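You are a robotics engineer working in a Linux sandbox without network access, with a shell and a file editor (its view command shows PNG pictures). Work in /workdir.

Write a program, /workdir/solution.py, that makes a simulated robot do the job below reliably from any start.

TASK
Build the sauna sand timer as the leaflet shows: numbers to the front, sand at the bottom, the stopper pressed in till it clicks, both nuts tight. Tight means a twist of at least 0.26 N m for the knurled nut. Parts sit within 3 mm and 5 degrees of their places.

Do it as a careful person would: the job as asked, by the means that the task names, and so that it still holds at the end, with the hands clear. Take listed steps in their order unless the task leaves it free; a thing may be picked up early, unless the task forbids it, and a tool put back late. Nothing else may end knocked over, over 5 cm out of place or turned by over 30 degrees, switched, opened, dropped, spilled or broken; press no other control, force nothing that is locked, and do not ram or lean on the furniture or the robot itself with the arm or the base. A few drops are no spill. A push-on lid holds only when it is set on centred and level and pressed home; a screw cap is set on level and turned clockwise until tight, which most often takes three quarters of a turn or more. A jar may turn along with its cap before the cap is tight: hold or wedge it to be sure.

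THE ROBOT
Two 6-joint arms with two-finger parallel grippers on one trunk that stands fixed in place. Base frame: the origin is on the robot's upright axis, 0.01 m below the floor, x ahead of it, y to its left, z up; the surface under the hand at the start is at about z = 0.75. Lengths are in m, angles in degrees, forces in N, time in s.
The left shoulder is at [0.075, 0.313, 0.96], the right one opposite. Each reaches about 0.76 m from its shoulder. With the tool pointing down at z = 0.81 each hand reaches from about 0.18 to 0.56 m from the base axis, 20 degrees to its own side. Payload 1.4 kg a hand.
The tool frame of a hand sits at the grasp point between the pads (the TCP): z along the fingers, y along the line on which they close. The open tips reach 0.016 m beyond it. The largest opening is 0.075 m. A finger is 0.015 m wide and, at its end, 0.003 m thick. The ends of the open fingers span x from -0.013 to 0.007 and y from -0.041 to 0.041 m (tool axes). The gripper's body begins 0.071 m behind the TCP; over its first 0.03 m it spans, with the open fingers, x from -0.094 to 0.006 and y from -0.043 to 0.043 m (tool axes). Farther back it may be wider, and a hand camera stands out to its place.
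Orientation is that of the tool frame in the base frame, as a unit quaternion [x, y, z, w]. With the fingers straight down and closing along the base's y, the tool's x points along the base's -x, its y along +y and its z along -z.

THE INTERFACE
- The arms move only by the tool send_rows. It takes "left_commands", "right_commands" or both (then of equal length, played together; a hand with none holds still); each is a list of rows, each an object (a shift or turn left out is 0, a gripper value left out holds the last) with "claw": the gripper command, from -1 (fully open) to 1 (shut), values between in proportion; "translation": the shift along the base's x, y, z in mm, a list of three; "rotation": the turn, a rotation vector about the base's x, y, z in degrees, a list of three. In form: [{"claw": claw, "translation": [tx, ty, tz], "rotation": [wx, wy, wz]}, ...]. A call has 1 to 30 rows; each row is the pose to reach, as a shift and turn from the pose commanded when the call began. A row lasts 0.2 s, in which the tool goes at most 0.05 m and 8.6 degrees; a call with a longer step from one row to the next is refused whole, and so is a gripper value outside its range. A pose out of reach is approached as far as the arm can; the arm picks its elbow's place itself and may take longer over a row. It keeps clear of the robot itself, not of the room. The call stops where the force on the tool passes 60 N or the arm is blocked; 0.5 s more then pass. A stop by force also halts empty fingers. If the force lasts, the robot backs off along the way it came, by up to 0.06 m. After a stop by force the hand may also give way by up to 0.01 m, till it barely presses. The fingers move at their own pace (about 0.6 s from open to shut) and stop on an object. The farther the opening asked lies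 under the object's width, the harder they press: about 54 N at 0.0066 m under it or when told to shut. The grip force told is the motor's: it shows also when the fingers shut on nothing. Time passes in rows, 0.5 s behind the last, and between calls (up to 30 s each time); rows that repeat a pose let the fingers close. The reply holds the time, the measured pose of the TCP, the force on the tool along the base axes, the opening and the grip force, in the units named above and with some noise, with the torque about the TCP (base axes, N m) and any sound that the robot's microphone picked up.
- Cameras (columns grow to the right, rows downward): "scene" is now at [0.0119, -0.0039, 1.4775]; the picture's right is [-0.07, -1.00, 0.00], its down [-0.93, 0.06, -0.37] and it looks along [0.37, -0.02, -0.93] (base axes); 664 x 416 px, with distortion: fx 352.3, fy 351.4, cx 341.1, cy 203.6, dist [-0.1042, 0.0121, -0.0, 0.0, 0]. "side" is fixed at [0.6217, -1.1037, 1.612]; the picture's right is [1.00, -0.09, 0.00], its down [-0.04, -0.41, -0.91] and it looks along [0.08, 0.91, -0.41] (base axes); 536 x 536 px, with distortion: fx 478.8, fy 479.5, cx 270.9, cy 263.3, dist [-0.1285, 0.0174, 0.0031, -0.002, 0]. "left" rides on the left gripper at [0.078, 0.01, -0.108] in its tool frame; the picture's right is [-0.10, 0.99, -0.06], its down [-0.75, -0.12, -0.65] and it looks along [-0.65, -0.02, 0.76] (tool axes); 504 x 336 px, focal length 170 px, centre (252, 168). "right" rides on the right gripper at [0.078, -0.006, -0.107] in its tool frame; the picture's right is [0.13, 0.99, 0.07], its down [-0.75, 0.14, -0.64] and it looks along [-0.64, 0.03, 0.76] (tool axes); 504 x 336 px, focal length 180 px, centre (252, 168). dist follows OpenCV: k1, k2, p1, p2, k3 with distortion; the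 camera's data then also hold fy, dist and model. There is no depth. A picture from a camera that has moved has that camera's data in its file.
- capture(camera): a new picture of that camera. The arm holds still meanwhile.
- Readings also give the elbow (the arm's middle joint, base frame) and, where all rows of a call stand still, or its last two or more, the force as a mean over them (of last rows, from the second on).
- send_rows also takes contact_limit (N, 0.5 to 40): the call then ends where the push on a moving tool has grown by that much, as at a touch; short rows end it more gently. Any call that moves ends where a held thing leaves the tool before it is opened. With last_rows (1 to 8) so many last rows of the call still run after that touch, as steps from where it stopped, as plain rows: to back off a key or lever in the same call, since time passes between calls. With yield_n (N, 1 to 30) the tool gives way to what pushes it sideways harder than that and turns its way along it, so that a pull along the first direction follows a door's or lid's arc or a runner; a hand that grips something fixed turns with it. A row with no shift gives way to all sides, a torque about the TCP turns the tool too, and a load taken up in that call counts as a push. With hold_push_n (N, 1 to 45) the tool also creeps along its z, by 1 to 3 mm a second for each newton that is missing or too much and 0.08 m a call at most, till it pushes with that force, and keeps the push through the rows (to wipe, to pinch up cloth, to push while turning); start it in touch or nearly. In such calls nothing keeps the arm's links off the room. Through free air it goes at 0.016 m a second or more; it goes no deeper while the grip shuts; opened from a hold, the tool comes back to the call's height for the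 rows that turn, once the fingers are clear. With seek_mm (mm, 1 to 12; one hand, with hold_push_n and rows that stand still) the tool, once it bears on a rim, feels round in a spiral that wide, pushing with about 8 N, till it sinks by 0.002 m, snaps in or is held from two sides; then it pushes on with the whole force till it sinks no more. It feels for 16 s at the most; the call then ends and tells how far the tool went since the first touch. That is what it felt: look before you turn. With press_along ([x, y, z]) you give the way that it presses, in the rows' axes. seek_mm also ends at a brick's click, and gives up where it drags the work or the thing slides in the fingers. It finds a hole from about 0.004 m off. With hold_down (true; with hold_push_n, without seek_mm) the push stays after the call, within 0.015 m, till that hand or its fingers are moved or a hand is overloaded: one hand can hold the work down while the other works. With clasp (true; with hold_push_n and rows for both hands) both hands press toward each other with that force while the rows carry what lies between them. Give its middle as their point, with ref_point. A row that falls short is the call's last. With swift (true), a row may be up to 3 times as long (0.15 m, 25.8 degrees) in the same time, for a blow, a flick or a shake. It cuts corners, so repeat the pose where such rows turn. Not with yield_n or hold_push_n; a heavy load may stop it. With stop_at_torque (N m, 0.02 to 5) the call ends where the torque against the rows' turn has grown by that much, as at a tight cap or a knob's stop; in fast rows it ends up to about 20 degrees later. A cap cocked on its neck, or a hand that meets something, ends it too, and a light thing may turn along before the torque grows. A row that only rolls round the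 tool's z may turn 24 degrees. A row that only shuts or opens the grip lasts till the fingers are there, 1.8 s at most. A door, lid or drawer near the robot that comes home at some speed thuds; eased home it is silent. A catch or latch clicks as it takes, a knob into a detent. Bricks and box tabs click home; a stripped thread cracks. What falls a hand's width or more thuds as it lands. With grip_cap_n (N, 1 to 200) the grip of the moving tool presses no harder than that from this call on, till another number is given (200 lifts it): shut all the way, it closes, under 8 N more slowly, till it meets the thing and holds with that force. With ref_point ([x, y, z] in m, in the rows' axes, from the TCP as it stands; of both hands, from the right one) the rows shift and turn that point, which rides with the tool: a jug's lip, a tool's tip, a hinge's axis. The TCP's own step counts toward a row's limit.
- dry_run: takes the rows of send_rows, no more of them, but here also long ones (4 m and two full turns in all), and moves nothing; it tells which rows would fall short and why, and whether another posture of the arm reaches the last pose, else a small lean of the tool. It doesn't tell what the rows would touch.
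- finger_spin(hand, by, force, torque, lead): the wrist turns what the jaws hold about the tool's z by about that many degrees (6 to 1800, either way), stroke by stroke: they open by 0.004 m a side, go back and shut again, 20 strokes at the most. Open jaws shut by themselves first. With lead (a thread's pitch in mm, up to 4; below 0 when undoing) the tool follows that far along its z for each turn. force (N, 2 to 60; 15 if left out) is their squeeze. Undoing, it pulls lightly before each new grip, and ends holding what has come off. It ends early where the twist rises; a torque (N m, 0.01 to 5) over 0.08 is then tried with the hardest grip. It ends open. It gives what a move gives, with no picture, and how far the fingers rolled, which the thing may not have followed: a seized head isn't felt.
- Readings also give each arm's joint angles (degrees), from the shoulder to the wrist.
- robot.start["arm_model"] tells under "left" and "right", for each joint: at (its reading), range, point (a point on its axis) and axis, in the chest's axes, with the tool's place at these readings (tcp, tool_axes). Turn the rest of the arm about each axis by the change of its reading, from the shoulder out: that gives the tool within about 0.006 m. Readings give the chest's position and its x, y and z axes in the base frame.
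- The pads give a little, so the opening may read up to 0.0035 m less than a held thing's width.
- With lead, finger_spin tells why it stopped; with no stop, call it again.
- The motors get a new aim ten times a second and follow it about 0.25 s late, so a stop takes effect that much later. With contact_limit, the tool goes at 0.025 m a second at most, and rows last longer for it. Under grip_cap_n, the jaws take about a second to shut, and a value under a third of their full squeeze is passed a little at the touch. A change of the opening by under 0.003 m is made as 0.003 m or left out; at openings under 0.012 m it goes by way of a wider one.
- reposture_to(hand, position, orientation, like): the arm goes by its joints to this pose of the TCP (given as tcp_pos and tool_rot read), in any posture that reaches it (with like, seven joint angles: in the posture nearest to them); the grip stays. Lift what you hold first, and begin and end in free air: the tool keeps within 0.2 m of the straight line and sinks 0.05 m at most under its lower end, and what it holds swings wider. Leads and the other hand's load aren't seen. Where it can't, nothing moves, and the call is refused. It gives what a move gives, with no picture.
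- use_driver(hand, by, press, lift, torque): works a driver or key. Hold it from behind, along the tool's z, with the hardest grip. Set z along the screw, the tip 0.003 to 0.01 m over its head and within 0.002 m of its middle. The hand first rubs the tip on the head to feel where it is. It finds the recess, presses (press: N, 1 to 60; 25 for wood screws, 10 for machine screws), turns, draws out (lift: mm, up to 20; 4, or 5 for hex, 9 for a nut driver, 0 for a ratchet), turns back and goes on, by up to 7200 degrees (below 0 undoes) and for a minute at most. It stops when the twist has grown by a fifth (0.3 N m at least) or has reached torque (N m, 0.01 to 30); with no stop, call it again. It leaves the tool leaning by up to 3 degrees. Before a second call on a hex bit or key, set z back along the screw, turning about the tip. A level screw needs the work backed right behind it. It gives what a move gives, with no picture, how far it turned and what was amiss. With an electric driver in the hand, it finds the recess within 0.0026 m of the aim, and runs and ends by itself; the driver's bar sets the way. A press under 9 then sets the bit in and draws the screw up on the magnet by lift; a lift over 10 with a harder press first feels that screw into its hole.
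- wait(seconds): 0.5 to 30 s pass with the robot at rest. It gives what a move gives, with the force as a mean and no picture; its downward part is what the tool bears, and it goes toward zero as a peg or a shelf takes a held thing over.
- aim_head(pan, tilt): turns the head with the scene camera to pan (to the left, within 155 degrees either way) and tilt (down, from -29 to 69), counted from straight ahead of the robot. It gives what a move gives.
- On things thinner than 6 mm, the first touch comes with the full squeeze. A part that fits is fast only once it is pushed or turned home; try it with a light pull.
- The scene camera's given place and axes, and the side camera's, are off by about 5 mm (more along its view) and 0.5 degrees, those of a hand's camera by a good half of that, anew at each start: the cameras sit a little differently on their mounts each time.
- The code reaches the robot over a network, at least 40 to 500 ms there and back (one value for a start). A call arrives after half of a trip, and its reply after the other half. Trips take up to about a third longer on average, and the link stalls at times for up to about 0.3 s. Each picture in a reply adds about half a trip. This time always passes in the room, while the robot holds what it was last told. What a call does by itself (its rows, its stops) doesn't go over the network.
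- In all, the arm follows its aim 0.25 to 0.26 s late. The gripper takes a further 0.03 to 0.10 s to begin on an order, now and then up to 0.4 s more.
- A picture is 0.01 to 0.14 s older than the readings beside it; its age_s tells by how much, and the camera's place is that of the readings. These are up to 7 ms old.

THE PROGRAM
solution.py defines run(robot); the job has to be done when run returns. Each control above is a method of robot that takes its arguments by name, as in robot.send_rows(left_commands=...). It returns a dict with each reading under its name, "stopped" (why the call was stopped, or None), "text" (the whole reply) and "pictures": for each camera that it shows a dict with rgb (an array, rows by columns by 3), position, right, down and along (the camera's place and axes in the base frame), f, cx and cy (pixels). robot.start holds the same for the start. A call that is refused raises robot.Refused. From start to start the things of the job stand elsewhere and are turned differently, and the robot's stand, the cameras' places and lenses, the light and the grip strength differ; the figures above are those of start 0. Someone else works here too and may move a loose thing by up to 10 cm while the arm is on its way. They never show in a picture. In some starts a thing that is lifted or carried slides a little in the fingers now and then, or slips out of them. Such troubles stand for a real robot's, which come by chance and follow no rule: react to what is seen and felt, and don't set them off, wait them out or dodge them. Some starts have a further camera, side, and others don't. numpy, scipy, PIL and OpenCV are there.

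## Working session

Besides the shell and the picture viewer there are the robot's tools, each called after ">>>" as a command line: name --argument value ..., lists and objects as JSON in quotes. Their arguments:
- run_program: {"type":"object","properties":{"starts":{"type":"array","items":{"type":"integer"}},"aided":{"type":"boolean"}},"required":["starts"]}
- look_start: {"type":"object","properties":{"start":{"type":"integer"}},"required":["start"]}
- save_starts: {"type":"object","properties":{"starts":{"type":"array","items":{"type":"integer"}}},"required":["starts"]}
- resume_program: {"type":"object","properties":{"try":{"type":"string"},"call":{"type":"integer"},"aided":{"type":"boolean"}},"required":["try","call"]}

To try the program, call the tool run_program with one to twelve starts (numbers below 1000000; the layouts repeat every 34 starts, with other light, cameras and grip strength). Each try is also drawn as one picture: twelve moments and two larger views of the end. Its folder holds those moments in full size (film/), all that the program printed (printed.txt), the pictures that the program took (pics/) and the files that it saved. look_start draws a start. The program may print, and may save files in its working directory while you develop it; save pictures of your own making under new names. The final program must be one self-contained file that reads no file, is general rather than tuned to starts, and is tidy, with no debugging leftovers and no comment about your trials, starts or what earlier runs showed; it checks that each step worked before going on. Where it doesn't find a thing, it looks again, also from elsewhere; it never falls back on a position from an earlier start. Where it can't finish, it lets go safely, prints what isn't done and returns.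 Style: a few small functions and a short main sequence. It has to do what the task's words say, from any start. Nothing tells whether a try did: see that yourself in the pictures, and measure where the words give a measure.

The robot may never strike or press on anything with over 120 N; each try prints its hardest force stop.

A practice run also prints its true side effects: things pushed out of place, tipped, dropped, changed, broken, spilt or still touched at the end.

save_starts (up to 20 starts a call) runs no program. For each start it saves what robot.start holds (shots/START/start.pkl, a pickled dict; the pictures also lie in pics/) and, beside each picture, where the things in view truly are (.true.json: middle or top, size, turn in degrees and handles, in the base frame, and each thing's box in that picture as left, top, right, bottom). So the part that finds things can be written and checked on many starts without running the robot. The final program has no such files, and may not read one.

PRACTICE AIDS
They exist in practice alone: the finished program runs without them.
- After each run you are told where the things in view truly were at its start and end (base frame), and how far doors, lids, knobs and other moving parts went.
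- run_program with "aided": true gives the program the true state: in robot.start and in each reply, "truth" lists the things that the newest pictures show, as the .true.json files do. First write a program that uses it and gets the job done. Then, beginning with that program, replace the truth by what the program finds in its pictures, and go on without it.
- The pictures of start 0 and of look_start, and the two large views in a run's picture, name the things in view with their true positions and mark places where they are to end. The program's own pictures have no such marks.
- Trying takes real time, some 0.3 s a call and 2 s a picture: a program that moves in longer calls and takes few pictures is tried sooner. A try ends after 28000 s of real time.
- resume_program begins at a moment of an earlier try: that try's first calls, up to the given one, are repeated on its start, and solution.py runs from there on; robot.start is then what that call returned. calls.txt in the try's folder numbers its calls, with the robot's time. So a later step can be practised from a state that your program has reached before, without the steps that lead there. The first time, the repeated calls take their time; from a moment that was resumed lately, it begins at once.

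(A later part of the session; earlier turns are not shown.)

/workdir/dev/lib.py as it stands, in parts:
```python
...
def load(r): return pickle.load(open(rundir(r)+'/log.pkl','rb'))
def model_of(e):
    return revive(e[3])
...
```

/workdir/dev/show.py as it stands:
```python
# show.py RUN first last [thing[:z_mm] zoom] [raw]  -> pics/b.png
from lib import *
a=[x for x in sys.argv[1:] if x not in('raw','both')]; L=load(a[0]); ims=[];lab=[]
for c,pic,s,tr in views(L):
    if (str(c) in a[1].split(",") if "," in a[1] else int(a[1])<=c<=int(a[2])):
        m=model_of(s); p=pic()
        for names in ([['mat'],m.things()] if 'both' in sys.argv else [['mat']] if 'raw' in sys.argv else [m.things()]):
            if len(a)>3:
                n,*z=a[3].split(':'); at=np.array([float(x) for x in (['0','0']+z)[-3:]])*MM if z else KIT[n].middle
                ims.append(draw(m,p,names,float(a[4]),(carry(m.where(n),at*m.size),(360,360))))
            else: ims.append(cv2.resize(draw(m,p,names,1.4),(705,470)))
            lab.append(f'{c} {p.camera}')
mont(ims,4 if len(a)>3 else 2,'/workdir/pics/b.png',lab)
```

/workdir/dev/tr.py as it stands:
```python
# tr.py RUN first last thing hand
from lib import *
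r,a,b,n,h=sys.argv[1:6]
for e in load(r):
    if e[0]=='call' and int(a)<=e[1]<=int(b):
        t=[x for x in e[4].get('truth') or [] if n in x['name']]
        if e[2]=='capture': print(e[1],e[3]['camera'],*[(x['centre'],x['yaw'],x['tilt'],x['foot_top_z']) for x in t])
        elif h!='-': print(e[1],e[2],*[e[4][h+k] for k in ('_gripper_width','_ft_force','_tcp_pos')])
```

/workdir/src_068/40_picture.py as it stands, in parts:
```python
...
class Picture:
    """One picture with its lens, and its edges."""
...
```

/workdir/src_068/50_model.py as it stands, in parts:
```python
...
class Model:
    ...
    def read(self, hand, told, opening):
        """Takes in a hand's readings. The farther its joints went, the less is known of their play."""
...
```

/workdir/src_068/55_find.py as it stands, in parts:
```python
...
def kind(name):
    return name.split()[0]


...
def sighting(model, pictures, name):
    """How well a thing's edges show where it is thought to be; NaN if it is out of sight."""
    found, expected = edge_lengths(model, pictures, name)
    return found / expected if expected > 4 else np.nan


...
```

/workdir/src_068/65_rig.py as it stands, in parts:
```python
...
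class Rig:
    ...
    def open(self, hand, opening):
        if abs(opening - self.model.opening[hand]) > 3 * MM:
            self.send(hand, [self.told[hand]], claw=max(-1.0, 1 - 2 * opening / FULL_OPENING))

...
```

```bash
cd /workdir/dev; export OMP_NUM_THREADS=1 OPENBLAS_NUM_THREADS=1; cp -r ../src ../src_068; awk '/> mount scale/{f=1} f{print} /did not stay/{exit}' ../runs/068_start241/log.txt | grep -v "  trial\|confirm" | cut -c1-140 | tail -32; python tr.py 068_start241 20 52 scale - | cut -c1-90; python tr.py 068_start241 36 52 spindle - | cut -c1-130
```

```text
[57]    lower (6.6 1.0 26.5) 11.21 (-0.2 -0.1 1.6)
[58]    lower (9.5 0.8 26.3) 13.9 (-0.4 0.0 3.3)
[59] tap (-1.6 -0.3 0.0) (-2.0 0.5 0.6) (-0.1 -0.1 0.1) (-0.2 -0.2 1.0)
[60]    lower (-1.6 0.2 19.9) 4.7 (-0.3 0.3 0.1)
[61]    lower (-2.1 0.3 11.3) 5.09 (0.8 0.7 1.1)
[62]    lower (-2.6 -0.3 -1.2) 3.93 (0.9 0.4 0.0)
[67] sight spindle 1 0.42 0.42 37.53 37.25
[67] placed True (-189.9 -50.0 3.2) (-0.3 -1.8) base (0.3 30.1 0.0)
[67] > take scale
[67] grip scale left 0.13 0.0 45.63 58.0
[73] sight scale 0.64 0.71 34.66 38.06
[74]    settle (-0.0 2.1 0.7) 0.0 0.5 (0.3 0.2 -0.3 0.3 0.2 -0.1)
[76] sight scale 0.65 0.66 35.44 36.32
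[77]    settle (-0.7 -1.1 -0.4) 0.0 1.3 (0.1 0.2 -0.4 0.3 0.0 -0.2)
[78] width 45.63 45.6 30.0
[79] lifted (-2.1 -0.2 33.4) (-0.1 0.5 -0.0) (0.2 0.7 0.2)
[81] held (-1.7 -0.1 0.1) (-1.0 -0.5 -0.8) at (-273.1 31.8 26.7)
[81] sight scale 0.64 0.66 45.11 46.7
[81] sight scale 0.64 0.68 45.11 47.81
[81] spin 0.0
[81] > set_down scale
[81] spot (-203.3 -45.5 3.2) -90.0 (0.2 -0.0 1.0)
[87] held (2.1 -0.9 2.4) (0.1 0.9 0.1) at (-203.2 -93.2 31.8)
[87] sight scale 0.66 0.67 50.72 52.2
[87] sight scale 0.66 0.69 50.72 52.75
[88]    settle (-0.2 -1.5 -1.7) 0.0 0.3 (-0.0 0.1 -0.4 0.4 0.3 -0.1)
[91] held (2.3 -0.9 2.1) (0.1 1.0 0.2) at (-201.8 -93.5 5.0)
[91] sight scale 0.64 0.66 48.92 50.08
[91] sight scale 0.64 0.66 48.92 50.48
[92]    settle (-0.1 1.2 0.6) 0.0 -0.5 (0.1 -0.0 -0.2 0.2 0.2 -0.2)
[96] sight scale -0.1 0.13 -6.23 8.17
[96] ! set_down scale the scale did not stay standing
20 scene ([0.596, 0.372, 0.811], 86.0, 1, [0.762, 0.86])
24 left ([0.596, 0.372, 0.811], 86.0, 1, [0.762, 0.86])
27 scene ([0.596, 0.372, 0.811], 86.0, 1, [0.762, 0.86])
31 left ([0.596, 0.372, 0.811], 86.0, 1, [0.762, 0.86])
34 left ([0.596, 0.372, 0.811], 86.0, 1, [0.762, 0.86])
39 left ([0.597, 0.372, 0.811], 86.0, 0, [0.762, 0.86])
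45 left ([0.597, 0.372, 0.811], 86.0, 0, [0.762, 0.86])
46 right ([0.597, 0.372, 0.811], 86.0, 0, [0.762, 0.86])
49 left ([0.597, 0.372, 0.811], 86.0, 0, [0.762, 0.86])
50 right ([0.597, 0.372, 0.811], 86.0, 0, [0.762, 0.86])
39 left ([0.476, 0.381, 0.806], 88.0, 0, [0.76, 0.852]) ([0.442, 0.274, 0.845], 75.0, 0, [0.799, 0.892])
45 left ([0.476, 0.381, 0.806], 88.0, 0, [0.76, 0.852]) ([0.459, 0.279, 0.842], 77.0, 1, [0.795, 0.888])
46 right ([0.476, 0.381, 0.806], 88.0, 0, [0.76, 0.852]) ([0.459, 0.279, 0.842], 77.0, 1, [0.795, 0.888])
49 left ([0.476, 0.381, 0.806], 88.0, 0, [0.76, 0.852]) ([0.463, 0.278, 0.839], 77.0, 0, [0.793, 0.885])
50 right ([0.476, 0.381, 0.806], 88.0, 0, [0.76, 0.852]) ([0.463, 0.278, 0.839], 77.0, 0, [0.793, 0.885])
```

```bash
cd /workdir/dev; export OMP_NUM_THREADS=1 OPENBLAS_NUM_THREADS=1; awk '/> mount crossbar/{f=1} f{print}' ../runs/068_start250/log.txt | grep "grip\|settle\|width\|! take\|SHIFT\|STRAY\|TRUE" | cut -c1-120 | head -44
```

```text
[283] grip crossbar right 0.14 0.08 15.72 52.0
[289]    settle (-0.0 -0.6 1.3) 0.0 1.5 (-0.0 0.2 -0.4 0.4 -0.2 -0.0)
[291] STRAYED 0.56 0.57 (1.2 0.4 1.6)
[291] STRAYED 0.56 0.57 (1.2 0.5 1.8)
[293]    settle (-0.8 0.3 -0.8) 0.0 1.5 (0.0 0.2 -0.2 -0.0 -0.1 -0.0)
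[294] width 15.72 6.7 40.6
[294] ! take crossbar the fingers missed the crossbar
[300] TRUE scale [0.572, 0.067, 0.817] 6
[312] grip crossbar right 0.13 0.11 15.63 52.0
[317]    settle (-0.7 -1.1 0.2) 0.0 1.2 (0.1 0.1 -0.2 -0.0 0.1 -0.1)
[321]    settle (-0.0 0.5 -0.6) 0.0 -0.1 (0.1 0.1 -0.3 0.2 0.2 -0.1)
[322] width 15.63 6.4 46.9
[322] ! take crossbar the fingers missed the crossbar
[339] grip crossbar right 0.08 0.06 15.62 52.0
[344]    settle (-1.0 -1.2 -0.3) 0.0 -0.1 (0.1 0.1 -0.4 0.3 0.1 0.1)
[348]    settle (0.1 0.3 0.3) 0.0 0.4 (0.1 0.2 -0.4 0.3 -0.1 -0.2)
[349] width 15.62 6.7 42.6
[349] ! take crossbar the fingers missed the crossbar
[367] grip crossbar right 0.08 0.08 44.85 60.32
[373]    settle (1.1 -0.9 1.5) 0.0 0.1 (0.1 0.3 -0.5 0.5 0.0 -0.2)
[377]    settle (4.6 1.5 18.7) 3.0 7.9 (0.1 1.2 -0.2 0.4 0.2 -0.3)
[377] ! take crossbar the right hand is held back
[395] grip crossbar right 0.08 0.05 15.6 52.0
[400] STRAYED 0.59 0.58 (1.8 -0.8 1.0)
[400] STRAYED 0.59 0.58 (1.9 -0.9 1.0)
[401]    settle (-1.7 -2.0 -1.0) 0.0 1.7 (0.1 0.1 -0.1 -0.4 -0.2 -0.2)
[403] STRAYED 0.56 0.56 (1.0 -0.3 1.0)
[403] STRAYED 0.56 0.56 (1.0 -0.2 1.0)
[405]    settle (0.7 1.2 0.8) 0.0 1.2 (0.0 0.1 -0.2 -0.0 -0.2 -0.2)
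[406] width 15.6 6.7 45.6
[406] ! take crossbar the fingers missed the crossbar
[424] grip crossbar right 0.04 0.0 15.59 52.0
[429]    settle (-0.2 -0.3 0.4) 0.0 1.0 (-0.1 0.2 -0.3 0.3 -0.3 -0.1)
[433]    settle (-2.1 -0.4 -1.9) 0.0 1.5 (-0.1 0.2 -0.5 0.2 -0.3 -0.2)
[434]    settle (1.9 -0.6 5.1) 0.0 2.3 (0.1 0.5 -0.4 0.2 -0.0 -0.1)
[435]    settle (1.9 0.6 5.2) 0.0 3.2 (0.1 0.7 -0.2 -0.2 0.1 -0.1)
[436]    settle (-1.4 -0.7 -2.4) 0.0 1.5 (0.1 0.6 -0.3 -0.2 -0.1 -0.0)
[437]    settle (0.6 0.1 4.3) 3.0 5.3 (0.1 0.7 -0.2 -0.2 -0.0 -0.0)
[438] width 15.59 6.2 45.0
[438] ! take crossbar the fingers missed the crossbar
[443] TRUE scale [0.573, 0.067, 0.817] 6
[455] ! take crossbar no hand can take the crossbar to its place
[467] ! take crossbar no hand can take the crossbar to its place
```

```bash
cd /workdir/dev; export OMP_NUM_THREADS=1 OPENBLAS_NUM_THREADS=1; awk '/> insert spindle 1/{f=1} f{print} /placed/{exit}' ../runs/068_start241/log.txt | grep -v "  trial\|confirm" | cut -c1-120 | head -22; python tr.py 068_start241 60 100 spindle - | cut -d')' -f1,2 | sed 's/(.*) (/(/' | cut -c1-130; python show.py 068_start241 "49,50,66,67," 0 "spindle 1:20" 3 both
```

```text
[39] > insert spindle 1
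[40] view 2.79
[43]    settle (-2.4 1.1 -2.4) 0.0 0.0 (0.1 -0.2 -0.1 -0.3 -0.1 0.1)
[46] held (-0.2 -0.1 0.8) (-0.0 -0.3 -0.1) at (-1.0 -3.1 35.2)
[46] sight spindle 1 0.48 0.47 41.35 40.28
[46] sight spindle 1 0.48 0.47 41.35 40.43
[47]    settle (1.4 -0.4 0.6) 0.0 0.2 (0.1 -0.2 -0.0 -0.1 0.1 -0.1)
[50] held (-0.1 -0.1 0.3) (-0.0 -0.2 -0.1) at (0.4 1.2 32.7)
[50] sight spindle 1 0.49 0.47 40.86 39.58
[50] sight spindle 1 0.49 0.47 40.86 39.78
[51] tap (0.0 0.0 0.0) (0.0 0.5 2.3) (-0.1 -0.1 0.1) (0.1 0.0 1.8)
[52]    lower (1.7 0.1 25.5) 10.2 (0.0 0.3 1.9)
[53]    lower (6.4 -0.5 25.3) 12.81 (-0.5 -0.5 3.8)
[54] tap (-0.6 0.5 0.0) (1.5 -0.4 3.2) (-0.1 -0.5 -0.2) (-0.6 -0.1 3.2)
[55] tap (0.1 -1.1 0.0) (2.1 -1.9 3.4) (0.2 -0.5 -0.0) (-0.4 0.2 2.7)
[56] tap (0.8 1.1 0.0) (3.1 0.9 3.5) (0.1 -0.6 0.0) (0.8 0.8 1.0)
[57]    lower (6.6 1.0 26.5) 11.21 (-0.2 -0.1 1.6)
[58]    lower (9.5 0.8 26.3) 13.9 (-0.4 0.0 3.3)
[59] tap (-1.6 -0.3 0.0) (-2.0 0.5 0.6) (-0.1 -0.1 0.1) (-0.2 -0.2 1.0)
[60]    lower (-1.6 0.2 19.9) 4.7 (-0.3 0.3 0.1)
[61]    lower (-2.1 0.3 11.3) 5.09 (0.8 0.7 1.1)
[62]    lower (-2.6 -0.3 -1.2) 3.93 (0.9 0.4 0.0)
66 left ([0.453, 0.279, 0.807], 66.0, 12, [0.759, 0.855]
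67 right ([0.453, 0.279, 0.807], 66.0, 12, [0.759, 0.855]
73 left ([0.453, 0.279, 0.807], 66.0, 12, [0.759, 0.855]
76 left ([0.453, 0.279, 0.807], 66.0, 12, [0.759, 0.855]
81 left ([0.453, 0.279, 0.807], 66.0, 12, [0.759, 0.855]
86 left ([0.453, 0.279, 0.807], 66.0, 12, [0.759, 0.855]
87 scene ([0.453, 0.279, 0.807], 66.0, 12, [0.759, 0.855]
90 left ([0.453, 0.279, 0.807], 66.0, 12, [0.759, 0.855]
91 scene ([0.453, 0.279, 0.807], 66.0, 12, [0.759, 0.855]
96 left ([0.441, 0.22, 0.769], -170.0, 90, [0.756, 0.781]
```

View /workdir/pics/b.png

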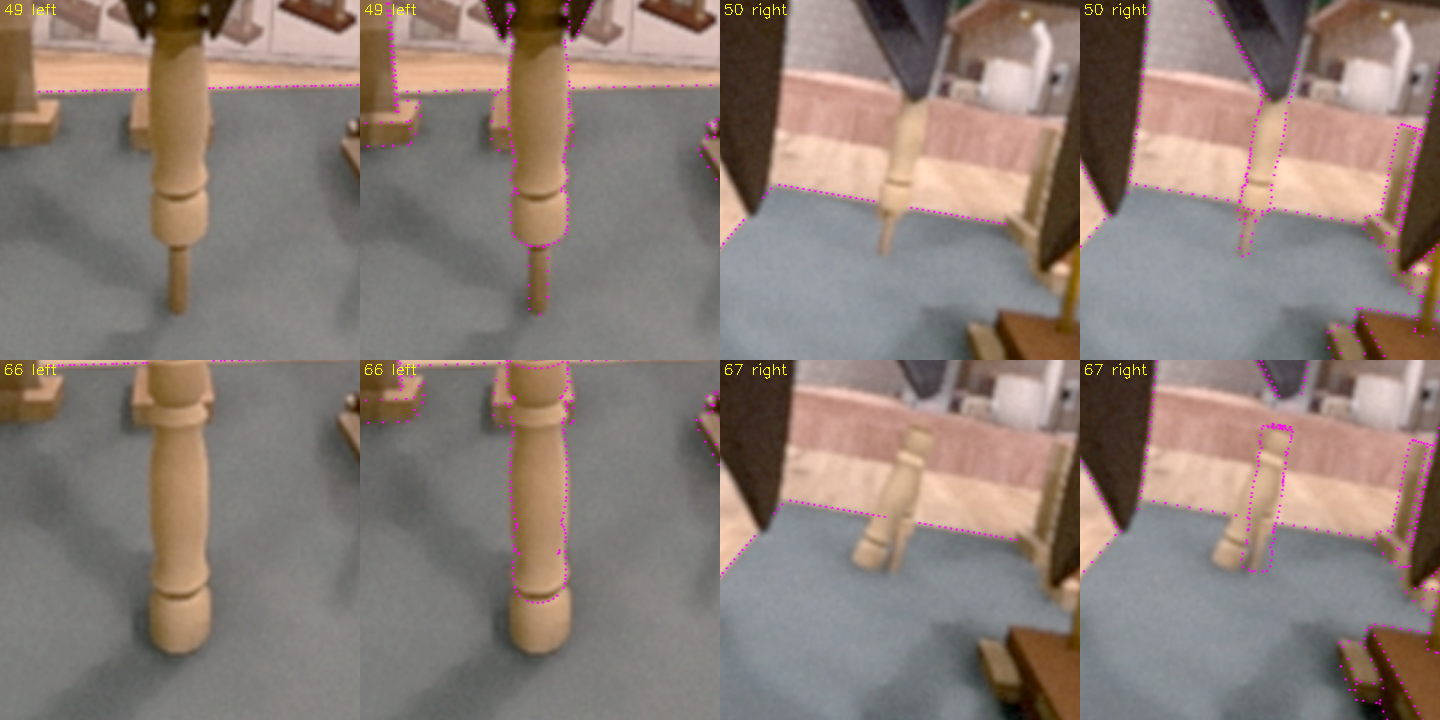

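```bash
cd /workdir/dev; export OMP_NUM_THREADS=1 OPENBLAS_NUM_THREADS=1; cat > t_tap.py <<'E'
import re,glob,numpy as np,collections,sys
V=lambda l:[np.array(x.split(),float) for x in re.findall(r'\(([^)]*)\)',l)]
R=collections.defaultdict(list); N=collections.defaultdict(list)
for f in sorted(glob.glob(f'/workdir/runs/{sys.argv[1]}_*/log.txt')):
    cur=None
    for l in open(f):
        w=l.split()
        if len(w)<2: continue
        if w[1]=='>' and w[2]=='insert': name=w[3]; N[name].append(0)
        if w[1]=='tap': v=V(l); cur=dict(f=f.split('/')[3].replace('_start','_')+w[0],tap=v[1],F=v[3][2],low=[]); R[name].append(cur); N[name][-1]+=1
        if w[1]=='lower' and cur: v=V(l); cur['low'].append((v[0],v[1][2]))
for n,L in R.items():
    print(n,'taps per insert',np.bincount(N[n]).tolist())
    L=[c for c in L if c['low']]
    if not L: continue
    for ok in (1,0):
        S=[c for c in L if (c['low'][-1][0][2]<2 or c['low'][0][0][2]-c['low'][-1][0][2]>7)==ok]
        if not S: continue
        d=lambda c,i: np.linalg.norm(c['low'][min(i,len(c['low'])-1)][0][:2]-c['tap'][:2])
        q=lambda x: np.percentile(x,[10,50,90,100]).round(1).tolist()
        print('   ok' if ok else '   no',len(S),'short',q([c['tap'][2] for c in S]),'F',q([c['F'] for c in S]),'d1',q([d(c,0) for c in S]),'d2',q([d(c,1) for c in S]),'dend',q([d(c,99) for c in S]))
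E
python t_tap.py '06[3478]'; cat > t_x.py <<'E'
from lib import *
import lib,collections
lib.say=lambda *a:0
R=collections.defaultdict(list)
for r in sorted(glob.glob('/workdir/runs/06[78]_*')):
    r=r.split('/')[-1]; L=load(r); txt=open(f'/workdir/runs/{r}/log.txt').read()
    for c,n in re.findall(r'\[(\d+)\] < confirm ([a-z 12]+) True\n\[\d+\] placed True',txt):
        c=int(c); i=max(i for i,e in enumerate(L) if e[0]=='snap' and e[1]==c and e[2].startswith('confirm')); m=model_of(L[i+1] if L[i+1][0]=='snap' else L[i])
        ps=[Picture(e[3]['camera'],e[4]['pictures'][e[3]['camera']]) for e in L if e[0]=='call' and e[2]=='capture' and c-1<=e[1]<=c]
        R[kind(n)].append((round(sighting(m,ps,n),2),[round(sighting(m,[p],n),2) for p in ps],r[9:]))
for n,x in R.items(): print(n,len(x),'both',[(float(a[0]),a[2]) for a in sorted(x)[:3]],'single',[(np.array(a[1]).tolist(),a[2]) for a in sorted(x,key=lambda a:np.nanmin(a[1]))[:4]])
E
python t_x.py
```

```text
scale taps per insert [5, 32, 2, 1, 0, 2, 2, 3, 0, 0, 0, 0, 0, 0, 0, 0, 0, 0, 0, 0, 0, 1, 0, 0, 0, 0, 0, 0, 0, 0, 6]
   ok 41 short [-0.6, 0.7, 2.3, 4.1] F [0.1, 0.5, 1.3, 2.0] d1 [0.1, 0.4, 0.9, 2.5] d2 [0.1, 0.5, 1.0, 1.7] dend [0.2, 0.6, 1.0, 1.6]
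   no 109 short [0.0, 2.7, 3.6, 6.3] F [0.1, 1.0, 1.9, 5.3] d1 [0.1, 0.4, 1.6, 2.9] d2 [0.1, 0.4, 2.8, 5.0] dend [0.1, 0.5, 4.0, 6.8]
spindle taps per insert [2, 83, 15, 1, 0, 1, 0, 0, 0, 1, 1, 0, 1]
   ok 103 short [-1.4, 0.2, 2.0, 3.3] F [-0.2, 0.5, 1.4, 2.5] d1 [0.1, 0.4, 0.9, 2.0] d2 [0.2, 0.6, 1.6, 4.5] dend [0.4, 1.0, 3.0, 6.0]
   no 18 short [1.9, 2.5, 3.4, 4.0] F [0.5, 1.0, 2.0, 3.4] d1 [0.5, 2.3, 3.2, 3.9] d2 [0.5, 2.4, 5.8, 6.5] dend [0.5, 2.4, 6.4, 6.5]
glass taps per insert [0, 36, 3]
   ok 39 short [-0.2, 0.7, 1.6, 1.9] F [-0.9, 0.1, 1.2, 1.6] d1 [0.1, 0.4, 0.9, 1.2] d2 [0.2, 0.4, 1.3, 1.8] dend [0.3, 0.6, 1.6, 1.8]
   no 3 short [1.2, 1.8, 2.8, 3.1] F [1.5, 2.4, 2.6, 2.7] d1 [0.1, 0.1, 2.0, 2.5] d2 [0.1, 0.1, 2.0, 2.5] dend [0.1, 0.1, 2.0, 2.5]
crossbar taps per insert [1, 35, 1, 0, 0, 1]
   ok 37 short [-2.3, 0.0, 2.0, 2.7] F [-0.5, 0.2, 1.0, 1.2] d1 [0.0, 0.4, 0.7, 1.2] d2 [0.2, 0.5, 1.0, 1.5] dend [0.2, 0.8, 1.6, 2.5]
   no 5 short [1.3, 1.5, 2.6, 3.3] F [1.0, 3.2, 3.9, 4.1] d1 [0.2, 0.2, 0.8, 1.0] d2 [0.2, 0.2, 0.8, 1.0] dend [0.2, 0.2, 0.8, 1.0]
stopper taps per insert [0, 33, 2, 1, 1]
   ok 32 short [-0.3, 0.8, 2.2, 3.6] F [-0.3, 0.5, 1.2, 1.3] d1 [0.2, 0.5, 1.1, 1.7] d2 [0.2, 0.4, 1.1, 2.7] dend [0.2, 0.5, 1.3, 2.0]
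   no 5 short [1.2, 1.9, 2.4, 2.4] F [0.1, 0.4, 1.3, 1.3] d1 [0.4, 0.7, 1.1, 1.4] d2 [0.4, 0.7, 2.4, 3.2] dend [0.4, 0.7, 2.4, 3.2]
washer taps per insert [2, 57, 11, 4, 0, 1, 0, 2]
   ok 74 short [-1.2, 0.2, 1.5, 3.3] F [-0.3, 0.4, 1.3, 2.0] d1 [0.1, 0.4, 1.0, 2.0] d2 [0.1, 0.4, 0.9, 1.4] dend [0.1, 0.4, 0.9, 1.4]
   no 20 short [2.6, 3.2, 4.0, 4.1] F [0.5, 1.2, 2.0, 2.2] d1 [0.3, 1.3, 3.3, 5.7] d2 [0.3, 2.4, 4.4, 5.9] dend [0.3, 2.4, 4.4, 5.9]
nut taps per insert [6, 72, 1]
scale 23 both [(0.54, '230'), (0.54, '249'), (0.54, '241')] single [([0.69, 0.32], '241'), ([0.47, 0.62], '230'), ([0.6, 0.47], '249'), ([0.9, 0.5], '239')]
glass 23 both [(0.39, '242'), (0.39, '253'), (0.39, '243')] single [([0.49, 0.2], '243'), ([0.48, 0.2], '253'), ([0.53, 0.2], '255'), ([0.53, 0.21], '229')]
spindle 60 both [(0.42, '241'), (0.43, '247'), (0.52, '249')] single [([0.59, 0.14], '247'), ([0.52, 0.2], '241'), ([0.73, 0.36], '242'), ([0.7, 0.38], '247')]
crossbar 21 both [(0.61, '242'), (0.66, '249'), (0.67, '253')] single [([0.62, 0.6], '242'), ([0.72, 0.61], '249'), ([0.76, 0.63], '235'), ([0.64, 0.73], '245')]
stopper 21 both [(0.68, '238'), (0.71, '243'), (0.73, '254')] single [([0.9, 0.57], '255'), ([0.8, 0.6], '243'), ([0.8, 0.64], '230'), ([0.7, 0.65], '238')]
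washer 42 both [(0.46, '249'), (0.49, '238'), (0.5, '255')] single [([0.59, 0.23], '249'), ([0.66, 0.29], '249'), ([0.69, 0.31], '252'), ([0.78, 0.39], '246')]
nut 42 both [(0.48, '249'), (0.51, '238'), (0.53, '238')] single [([0.57, 0.27], '249'), ([0.64, 0.29], '238'), ([0.75, 0.37], '246'), ([0.71, 0.38], '252')]
```

```bash
cd /workdir/dev; export OMP_NUM_THREADS=1 OPENBLAS_NUM_THREADS=1; cat > t_x.py <<'E'
from lib import *
for r,cs,n in (('068_start250',(293,294,295,322,349,377),'crossbar'),):
  for e in load(r):
    if e[0]=='call' and e[1] in cs: print(e[1],[(x['centre'],x['yaw'],x['tilt']) for x in e[4].get('truth') or [] if n in x['name']],e[4]['right_ft_force'],e[4]['right_ft_torque'])
E
python t_x.py; grep -h -A3 "width 1[456]\." ../runs/0[56]*/log.txt | grep "width\|lifted\|held" | cut -c1-60 | awk '/width/{printf "%s>%s ",$3,$4}'; echo; grep -B3 -A1 "sight spindle 1 0.43" ../runs/068_start247/log.txt | cut -c1-100 | tail -5; grep "placed" ../runs/068_start247/log.txt | head -4 | cut -c1-70; awk '/> set_down scale/{f=1} f{print} /did not stay/{exit}' ../runs/068_start248/log.txt | cut -c1-110 | grep -v confirm; N=5 python t_plan.py 12
```

```text
293 [([0.634, -0.139, 0.772], 102.0, 0)] [-0.7, 0.0, 1.5] [0.03, 0.06, 0.02]
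294 [([0.627, -0.139, 0.783], 99.0, 38)] [-2.1, -0.4, 2.1] [0.04, 0.03, 0.04]
295 [([0.631, -0.139, 0.772], 101.0, 0)] [-0.2, -0.7, 0.3] [0.0, -0.02, 0.03]
322 [([0.63, -0.14, 0.785], 102.0, 39)] [-2.2, -1.1, -0.4] [0.01, -0.06, 0.01]
349 [([0.63, -0.14, 0.784], 103.0, 38)] [-2.5, -1.5, 3.9] [-0.15, 0.02, 0.01]
377 [([0.635, -0.139, 0.772], 102.0, 0)] [0.4, -0.7, 7.9] [-0.1, 0.28, 0.02]
15.68>13.3 15.09>12.8 14.82>12.6 15.72>6.7 15.63>6.4 15.62>6.7 15.6>6.7 15.59>6.2 
[80] placed True (-189.4 -48.2 -5.1) (-2.4 -2.9) base (-0.9 34.2 0.0)
[153] placed True (-0.6 20.2 7.7) (0.2 -1.1) base (-0.9 33.7 0.0)
[198] placed True (-0.0 -2.8 7.3) (0.5 0.2) base (-0.2 32.3 0.0)
[245] placed True (55.5 -2.9 19.8) (-0.1 0.4) base (-0.2 32.7 0.0)
[72] > set_down scale
[72] spot (-216.4 -40.4 0.5) 75.0 (0.2 -0.0 1.0)
[77] held (-2.3 -0.4 1.7) (0.1 -1.6 -0.8) at (-220.5 -88.5 30.9)
[77] sight scale 0.75 0.76 60.29 60.17
[77] sight scale 0.75 0.76 60.29 60.13
[78]    settle (-0.7 0.4 -2.0) 0.0 1.0 (-0.1 -0.1 -0.3 0.3 -0.1 -0.0)
[81] held (-2.0 -0.1 1.3) (-0.1 -1.5 -0.7) at (-217.6 -92.7 1.0)
[81] sight scale 0.73 0.74 52.92 55.79
[81] sight scale 0.73 0.74 52.92 55.84
[82]    settle (-0.3 0.2 1.1) 0.0 2.1 (-0.0 -0.2 -0.1 0.0 -0.1 -0.1)
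[86] sight scale 0.28 0.31 15.81 17.13
[86] ! set_down scale the scale did not stay standing
12 sc:(peg 0 l99/50)l29/58>-155,75>r83/18 gl:l96/50 sp:r93/34 sp:l100/50 cr:r15/52w>100,180>l76/42 34s
```

```bash
cd /workdir/dev; export OMP_NUM_THREADS=1 OPENBLAS_NUM_THREADS=1; cat > tt.py <<'E'
# tt.py RUN first last thing [thing..]: changes of the truth
from lib import *
last={}
for e in load(sys.argv[1]):
    if e[0]=='call' and int(sys.argv[2])<=e[1]<=int(sys.argv[3]):
        for n in sys.argv[4:]:
            t=[(x['centre'],x['yaw'],x['tilt']) for x in e[4].get('truth') or [] if n in x['name']]
            new=[x for x in t if not any(np.linalg.norm(np.subtract(x[0],y[0]))<.0015 and abs(x[2]-y[2])<2 and abs(x[1]-y[1])<3 for y in last.get(n,[]))]
            if new: print(e[1],n[:3],*new); last[n]=t
E
python tt.py 068_start248 50 90 scale spindle; echo; python tt.py 068_start247 56 115 spindle; awk '/> insert spindle 1/{f=1} f{print} /placed/{exit}' ../runs/068_start247/log.txt | grep "tap\|lower\|held" | cut -c1-90; grep -h "placed" ../runs/06[3478]*/log.txt | grep "(-1[89]" | awk '{printf "%s %s %s %s %s | ",$4,$5,$6,$7,$8}'
```

```text
50 sca ([0.572, 0.303, 0.808], 86.0, 0)
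50 spi ([0.425, 0.277, 0.803], -21.0, 0) ([0.427, 0.206, 0.83], -162.0, 0)
51 spi ([0.427, 0.206, 0.826], -162.0, 0)
52 spi ([0.428, 0.206, 0.817], -162.0, 0)
53 spi ([0.427, 0.206, 0.803], -162.0, 0)
70 sca ([0.572, 0.303, 0.845], 86.0, 0)
73 sca ([0.513, 0.267, 0.99], 23.0, 12)
74 sca ([0.44, 0.232, 0.843], -19.0, 10)
78 sca ([0.435, 0.229, 0.813], -18.0, 10)
82 sca ([0.435, 0.228, 0.806], -18.0, 10)
83 sca ([0.429, 0.231, 0.806], -17.0, 10)
84 sca ([0.429, 0.231, 0.84], -17.0, 10)
87 sca ([0.425, 0.232, 0.84], -17.0, 10)
88 sca ([0.424, 0.232, 0.87], -17.0, 10)
89 sca ([0.331, 0.493, 0.934], 107.0, 6)
89 spi ([0.419, 0.33, 0.764], -5.0, 90)
90 sca ([0.312, 0.516, 0.943], 122.0, 4)

56 spi ([0.412, 0.338, 0.807], 20.0, 0) ([0.436, 0.224, 0.835], -102.0, 2)
57 spi ([0.438, 0.224, 0.835], -102.0, 2)
58 spi ([0.435, 0.225, 0.845], -102.0, 2)
62 spi ([0.438, 0.224, 0.835], -101.0, 0)
66 spi ([0.439, 0.224, 0.835], -100.0, 2)
68 spi ([0.441, 0.224, 0.835], -98.0, 3)
69 spi ([0.435, 0.226, 0.836], -98.0, 4)
70 spi ([0.437, 0.225, 0.836], -97.0, 5)
71 spi ([0.436, 0.223, 0.836], -97.0, 6)
72 spi ([0.433, 0.227, 0.832], -97.0, 7)
73 spi ([0.432, 0.228, 0.829], -97.0, 7)
74 spi ([0.433, 0.228, 0.821], -97.0, 7)
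75 spi ([0.432, 0.228, 0.809], -95.0, 10)
76 spi ([0.428, 0.227, 0.808], -94.0, 6)
77 spi ([0.422, 0.231, 0.807], -94.0, 2)
78 spi ([0.424, 0.231, 0.807], -94.0, 0)
[45] held (0.1 0.2 -1.0) (-0.2 0.7 0.2) at (-1.3 -0.1 37.5)
[49] held (0.1 0.2 -1.0) (-0.2 0.5 0.2) at (-0.2 -1.2 32.2)
[50] tap (0.0 0.0 0.0) (2.4 -0.1 2.2) (0.0 -0.4 0.0) (0.0 0.2 0.8)
[51]    lower (3.3 -0.3 26.3) 9.77 (-1.0 1.5 3.5)
[52] tap (-0.6 0.5 0.0) (0.3 0.9 2.3) (0.1 -0.2 0.3) (-1.1 0.7 3.6)
[53] tap (0.1 -1.1 0.0) (2.2 -1.3 2.3) (-0.2 -0.4 0.0) (-1.1 0.0 2.9)
[54] tap (0.8 1.1 0.0) (0.9 1.0 2.3) (-0.2 0.0 0.0) (-0.8 1.2 3.3)
[55] tap (-1.6 -0.3 0.0) (0.2 -0.6 2.5) (-0.1 -0.4 -0.0) (0.1 0.9 -0.2)
[56]    lower (1.0 -0.9 26.7) 9.88 (-0.6 0.4 3.0)
[57] tap (1.5 -1.0 0.0) (2.5 -1.0 2.4) (-0.2 -0.2 0.0) (-0.7 0.5 3.0)
[61] held (2.7 -0.0 -3.5) (-0.2 3.0 0.1) at (-2.2 -2.8 37.2)
[62] tap (-0.0 0.0 0.0) (1.3 -0.1 2.1) (0.0 -0.4 -0.1) (-0.4 -0.1 0.8)
[63]    lower (1.9 -0.4 26.3) 9.9 (-2.0 0.5 4.9)
[64] tap (-0.4 -0.7 0.0) (2.1 -1.5 2.1) (0.0 -0.6 0.0) (0.1 -0.9 1.6)
[65]    lower (2.6 -1.8 26.2) 9.66 (-2.2 -0.2 3.5)
[66] tap (1.1 0.4 0.0) (3.0 -0.1 2.3) (0.1 -0.2 -0.1) (-0.9 0.2 0.6)
[67]    lower (5.6 -0.5 26.2) 9.66 (-0.2 0.6 0.9)
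[68]    lower (7.7 -1.2 26.1) 12.49 (-0.9 -0.1 2.9)
[69] tap (-1.3 0.5 0.0) (0.7 0.6 2.4) (-0.0 -0.4 -0.2) (-0.2 0.8 0.3)
[70]    lower (4.4 -0.5 26.5) 9.86 (-0.2 -0.4 2.7)
[71] tap (0.7 -1.5 0.0) (3.1 -2.5 2.3) (-0.1 -0.4 0.0) (-0.9 0.3 2.8)
[72] tap (0.5 1.7 0.0) (0.1 2.1 -1.4) (0.1 0.1 -0.1) (-1.9 0.4 0.8)
[73]    lower (-1.0 2.4 19.9) 3.4 (0.6 0.7 -0.2)
[74]    lower (-0.5 2.1 11.6) 4.09 (0.3 0.0 0.4)
[75]    lower (0.7 1.9 0.1) 4.1 (-1.0 0.9 2.0)
(-189.9 -49.6 0.1) (-0.1 -0.1) | (-189.8 -50.6 0.6) (0.3 -0.0) | (-189.8 -49.7 0.3) (0.1 -0.2) | (-190.2 -50.2 0.2) (-0.1 -0.1) | (-190.1 -49.9 0.3) (0.0 -0.4) | (-190.0 -50.0 0.4) (-0.0 -0.1) | (-189.9 -49.5 0.4) (-0.0 -0.3) | (-190.0 -50.1 0.4) (0.0 -0.2) | (-190.1 -47.5 0.4) (-0.1 0.3) | (-190.0 -50.0 0.3) (0.0 -0.1) | (-189.6 -49.6 0.6) (0.1 -0.3) | (-189.7 -50.1 0.3) (0.0 -0.1) | (-189.5 -48.8 -0.1) (0.2 0.3) | (-190.0 -50.2 0.1) (-0.1 0.0) | (-189.7 -50.2 0.7) (0.2 -0.4) | (-189.5 -49.5 0.2) (-0.1 -0.3) | (-190.1 -50.1 -0.0) (0.0 0.1) | (-189.9 -49.5 -0.2) (-0.0 0.1) | (-189.9 -50.0 3.2) (-0.3 -1.8) | (-190.1 -50.1 -0.0) (0.2 0.1) | (-189.4 -48.2 -5.1) (-2.4 -2.9) | (-189.9 -50.0 0.2) (-0.2 -0.2) | (-189.9 -49.5 0.3) (0.0 0.1) | (-189.7 -49.9 0.1) (-0.0 -0.1) | (-190.2 -50.2 0.3) (-0.1 0.1) | (-189.7 -49.6 0.5) (0.0 -0.1) | 
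```

```bash
cd /workdir/dev; export OMP_NUM_THREADS=1 OPENBLAS_NUM_THREADS=1; python tr.py 068_start248 81 90 scale left | cut -c1-110; python tt.py 068_start248 90 130 scale | head -8; python show.py 068_start248 "80,86," 0 raw; grep -n "^\[8[2-9]\]\|^\[9[0-9]\]" ../runs/068_start248/log.txt | grep TEXT
```

```text
81 scene ([0.435, 0.229, 0.813], -18.0, 10, [0.761, 0.864])
82 send_rows 0.0479 [-0.5, -0.5, 2.1] [0.435, 0.2158, 0.8588]
83 send_rows 0.0638 [0.6, -0.8, -0.1] [0.435, 0.2163, 0.8592]
84 send_rows 0.0638 [-1.0, 0.1, -1.3] [0.4351, 0.2163, 0.8934]
85 wait 0.0638 [-0.3, -0.1, -0.8] [0.4349, 0.2167, 0.8935]
86 left ([0.429, 0.231, 0.84], -17.0, 10, [0.788, 0.892])
87 send_rows 0.0718 [0.3, 0.5, -0.4] [0.4352, 0.217, 0.8932]
88 send_rows 0.0718 [-0.8, 0.3, -0.9] [0.4347, 0.2178, 0.9231]
89 send_rows 0.0718 [0.5, 0.1, 1.2] [0.3302, 0.512, 0.9907]
90 send_rows 0.0718 [1.8, 1.7, 0.8] [0.3051, 0.5357, 0.9994]
90 sca ([0.312, 0.516, 0.943], 122.0, 4)
93 sca ([0.357, 0.272, 0.835], 145.0, 4)
96 sca ([0.41, 0.328, 0.775], 81.0, 69)
```

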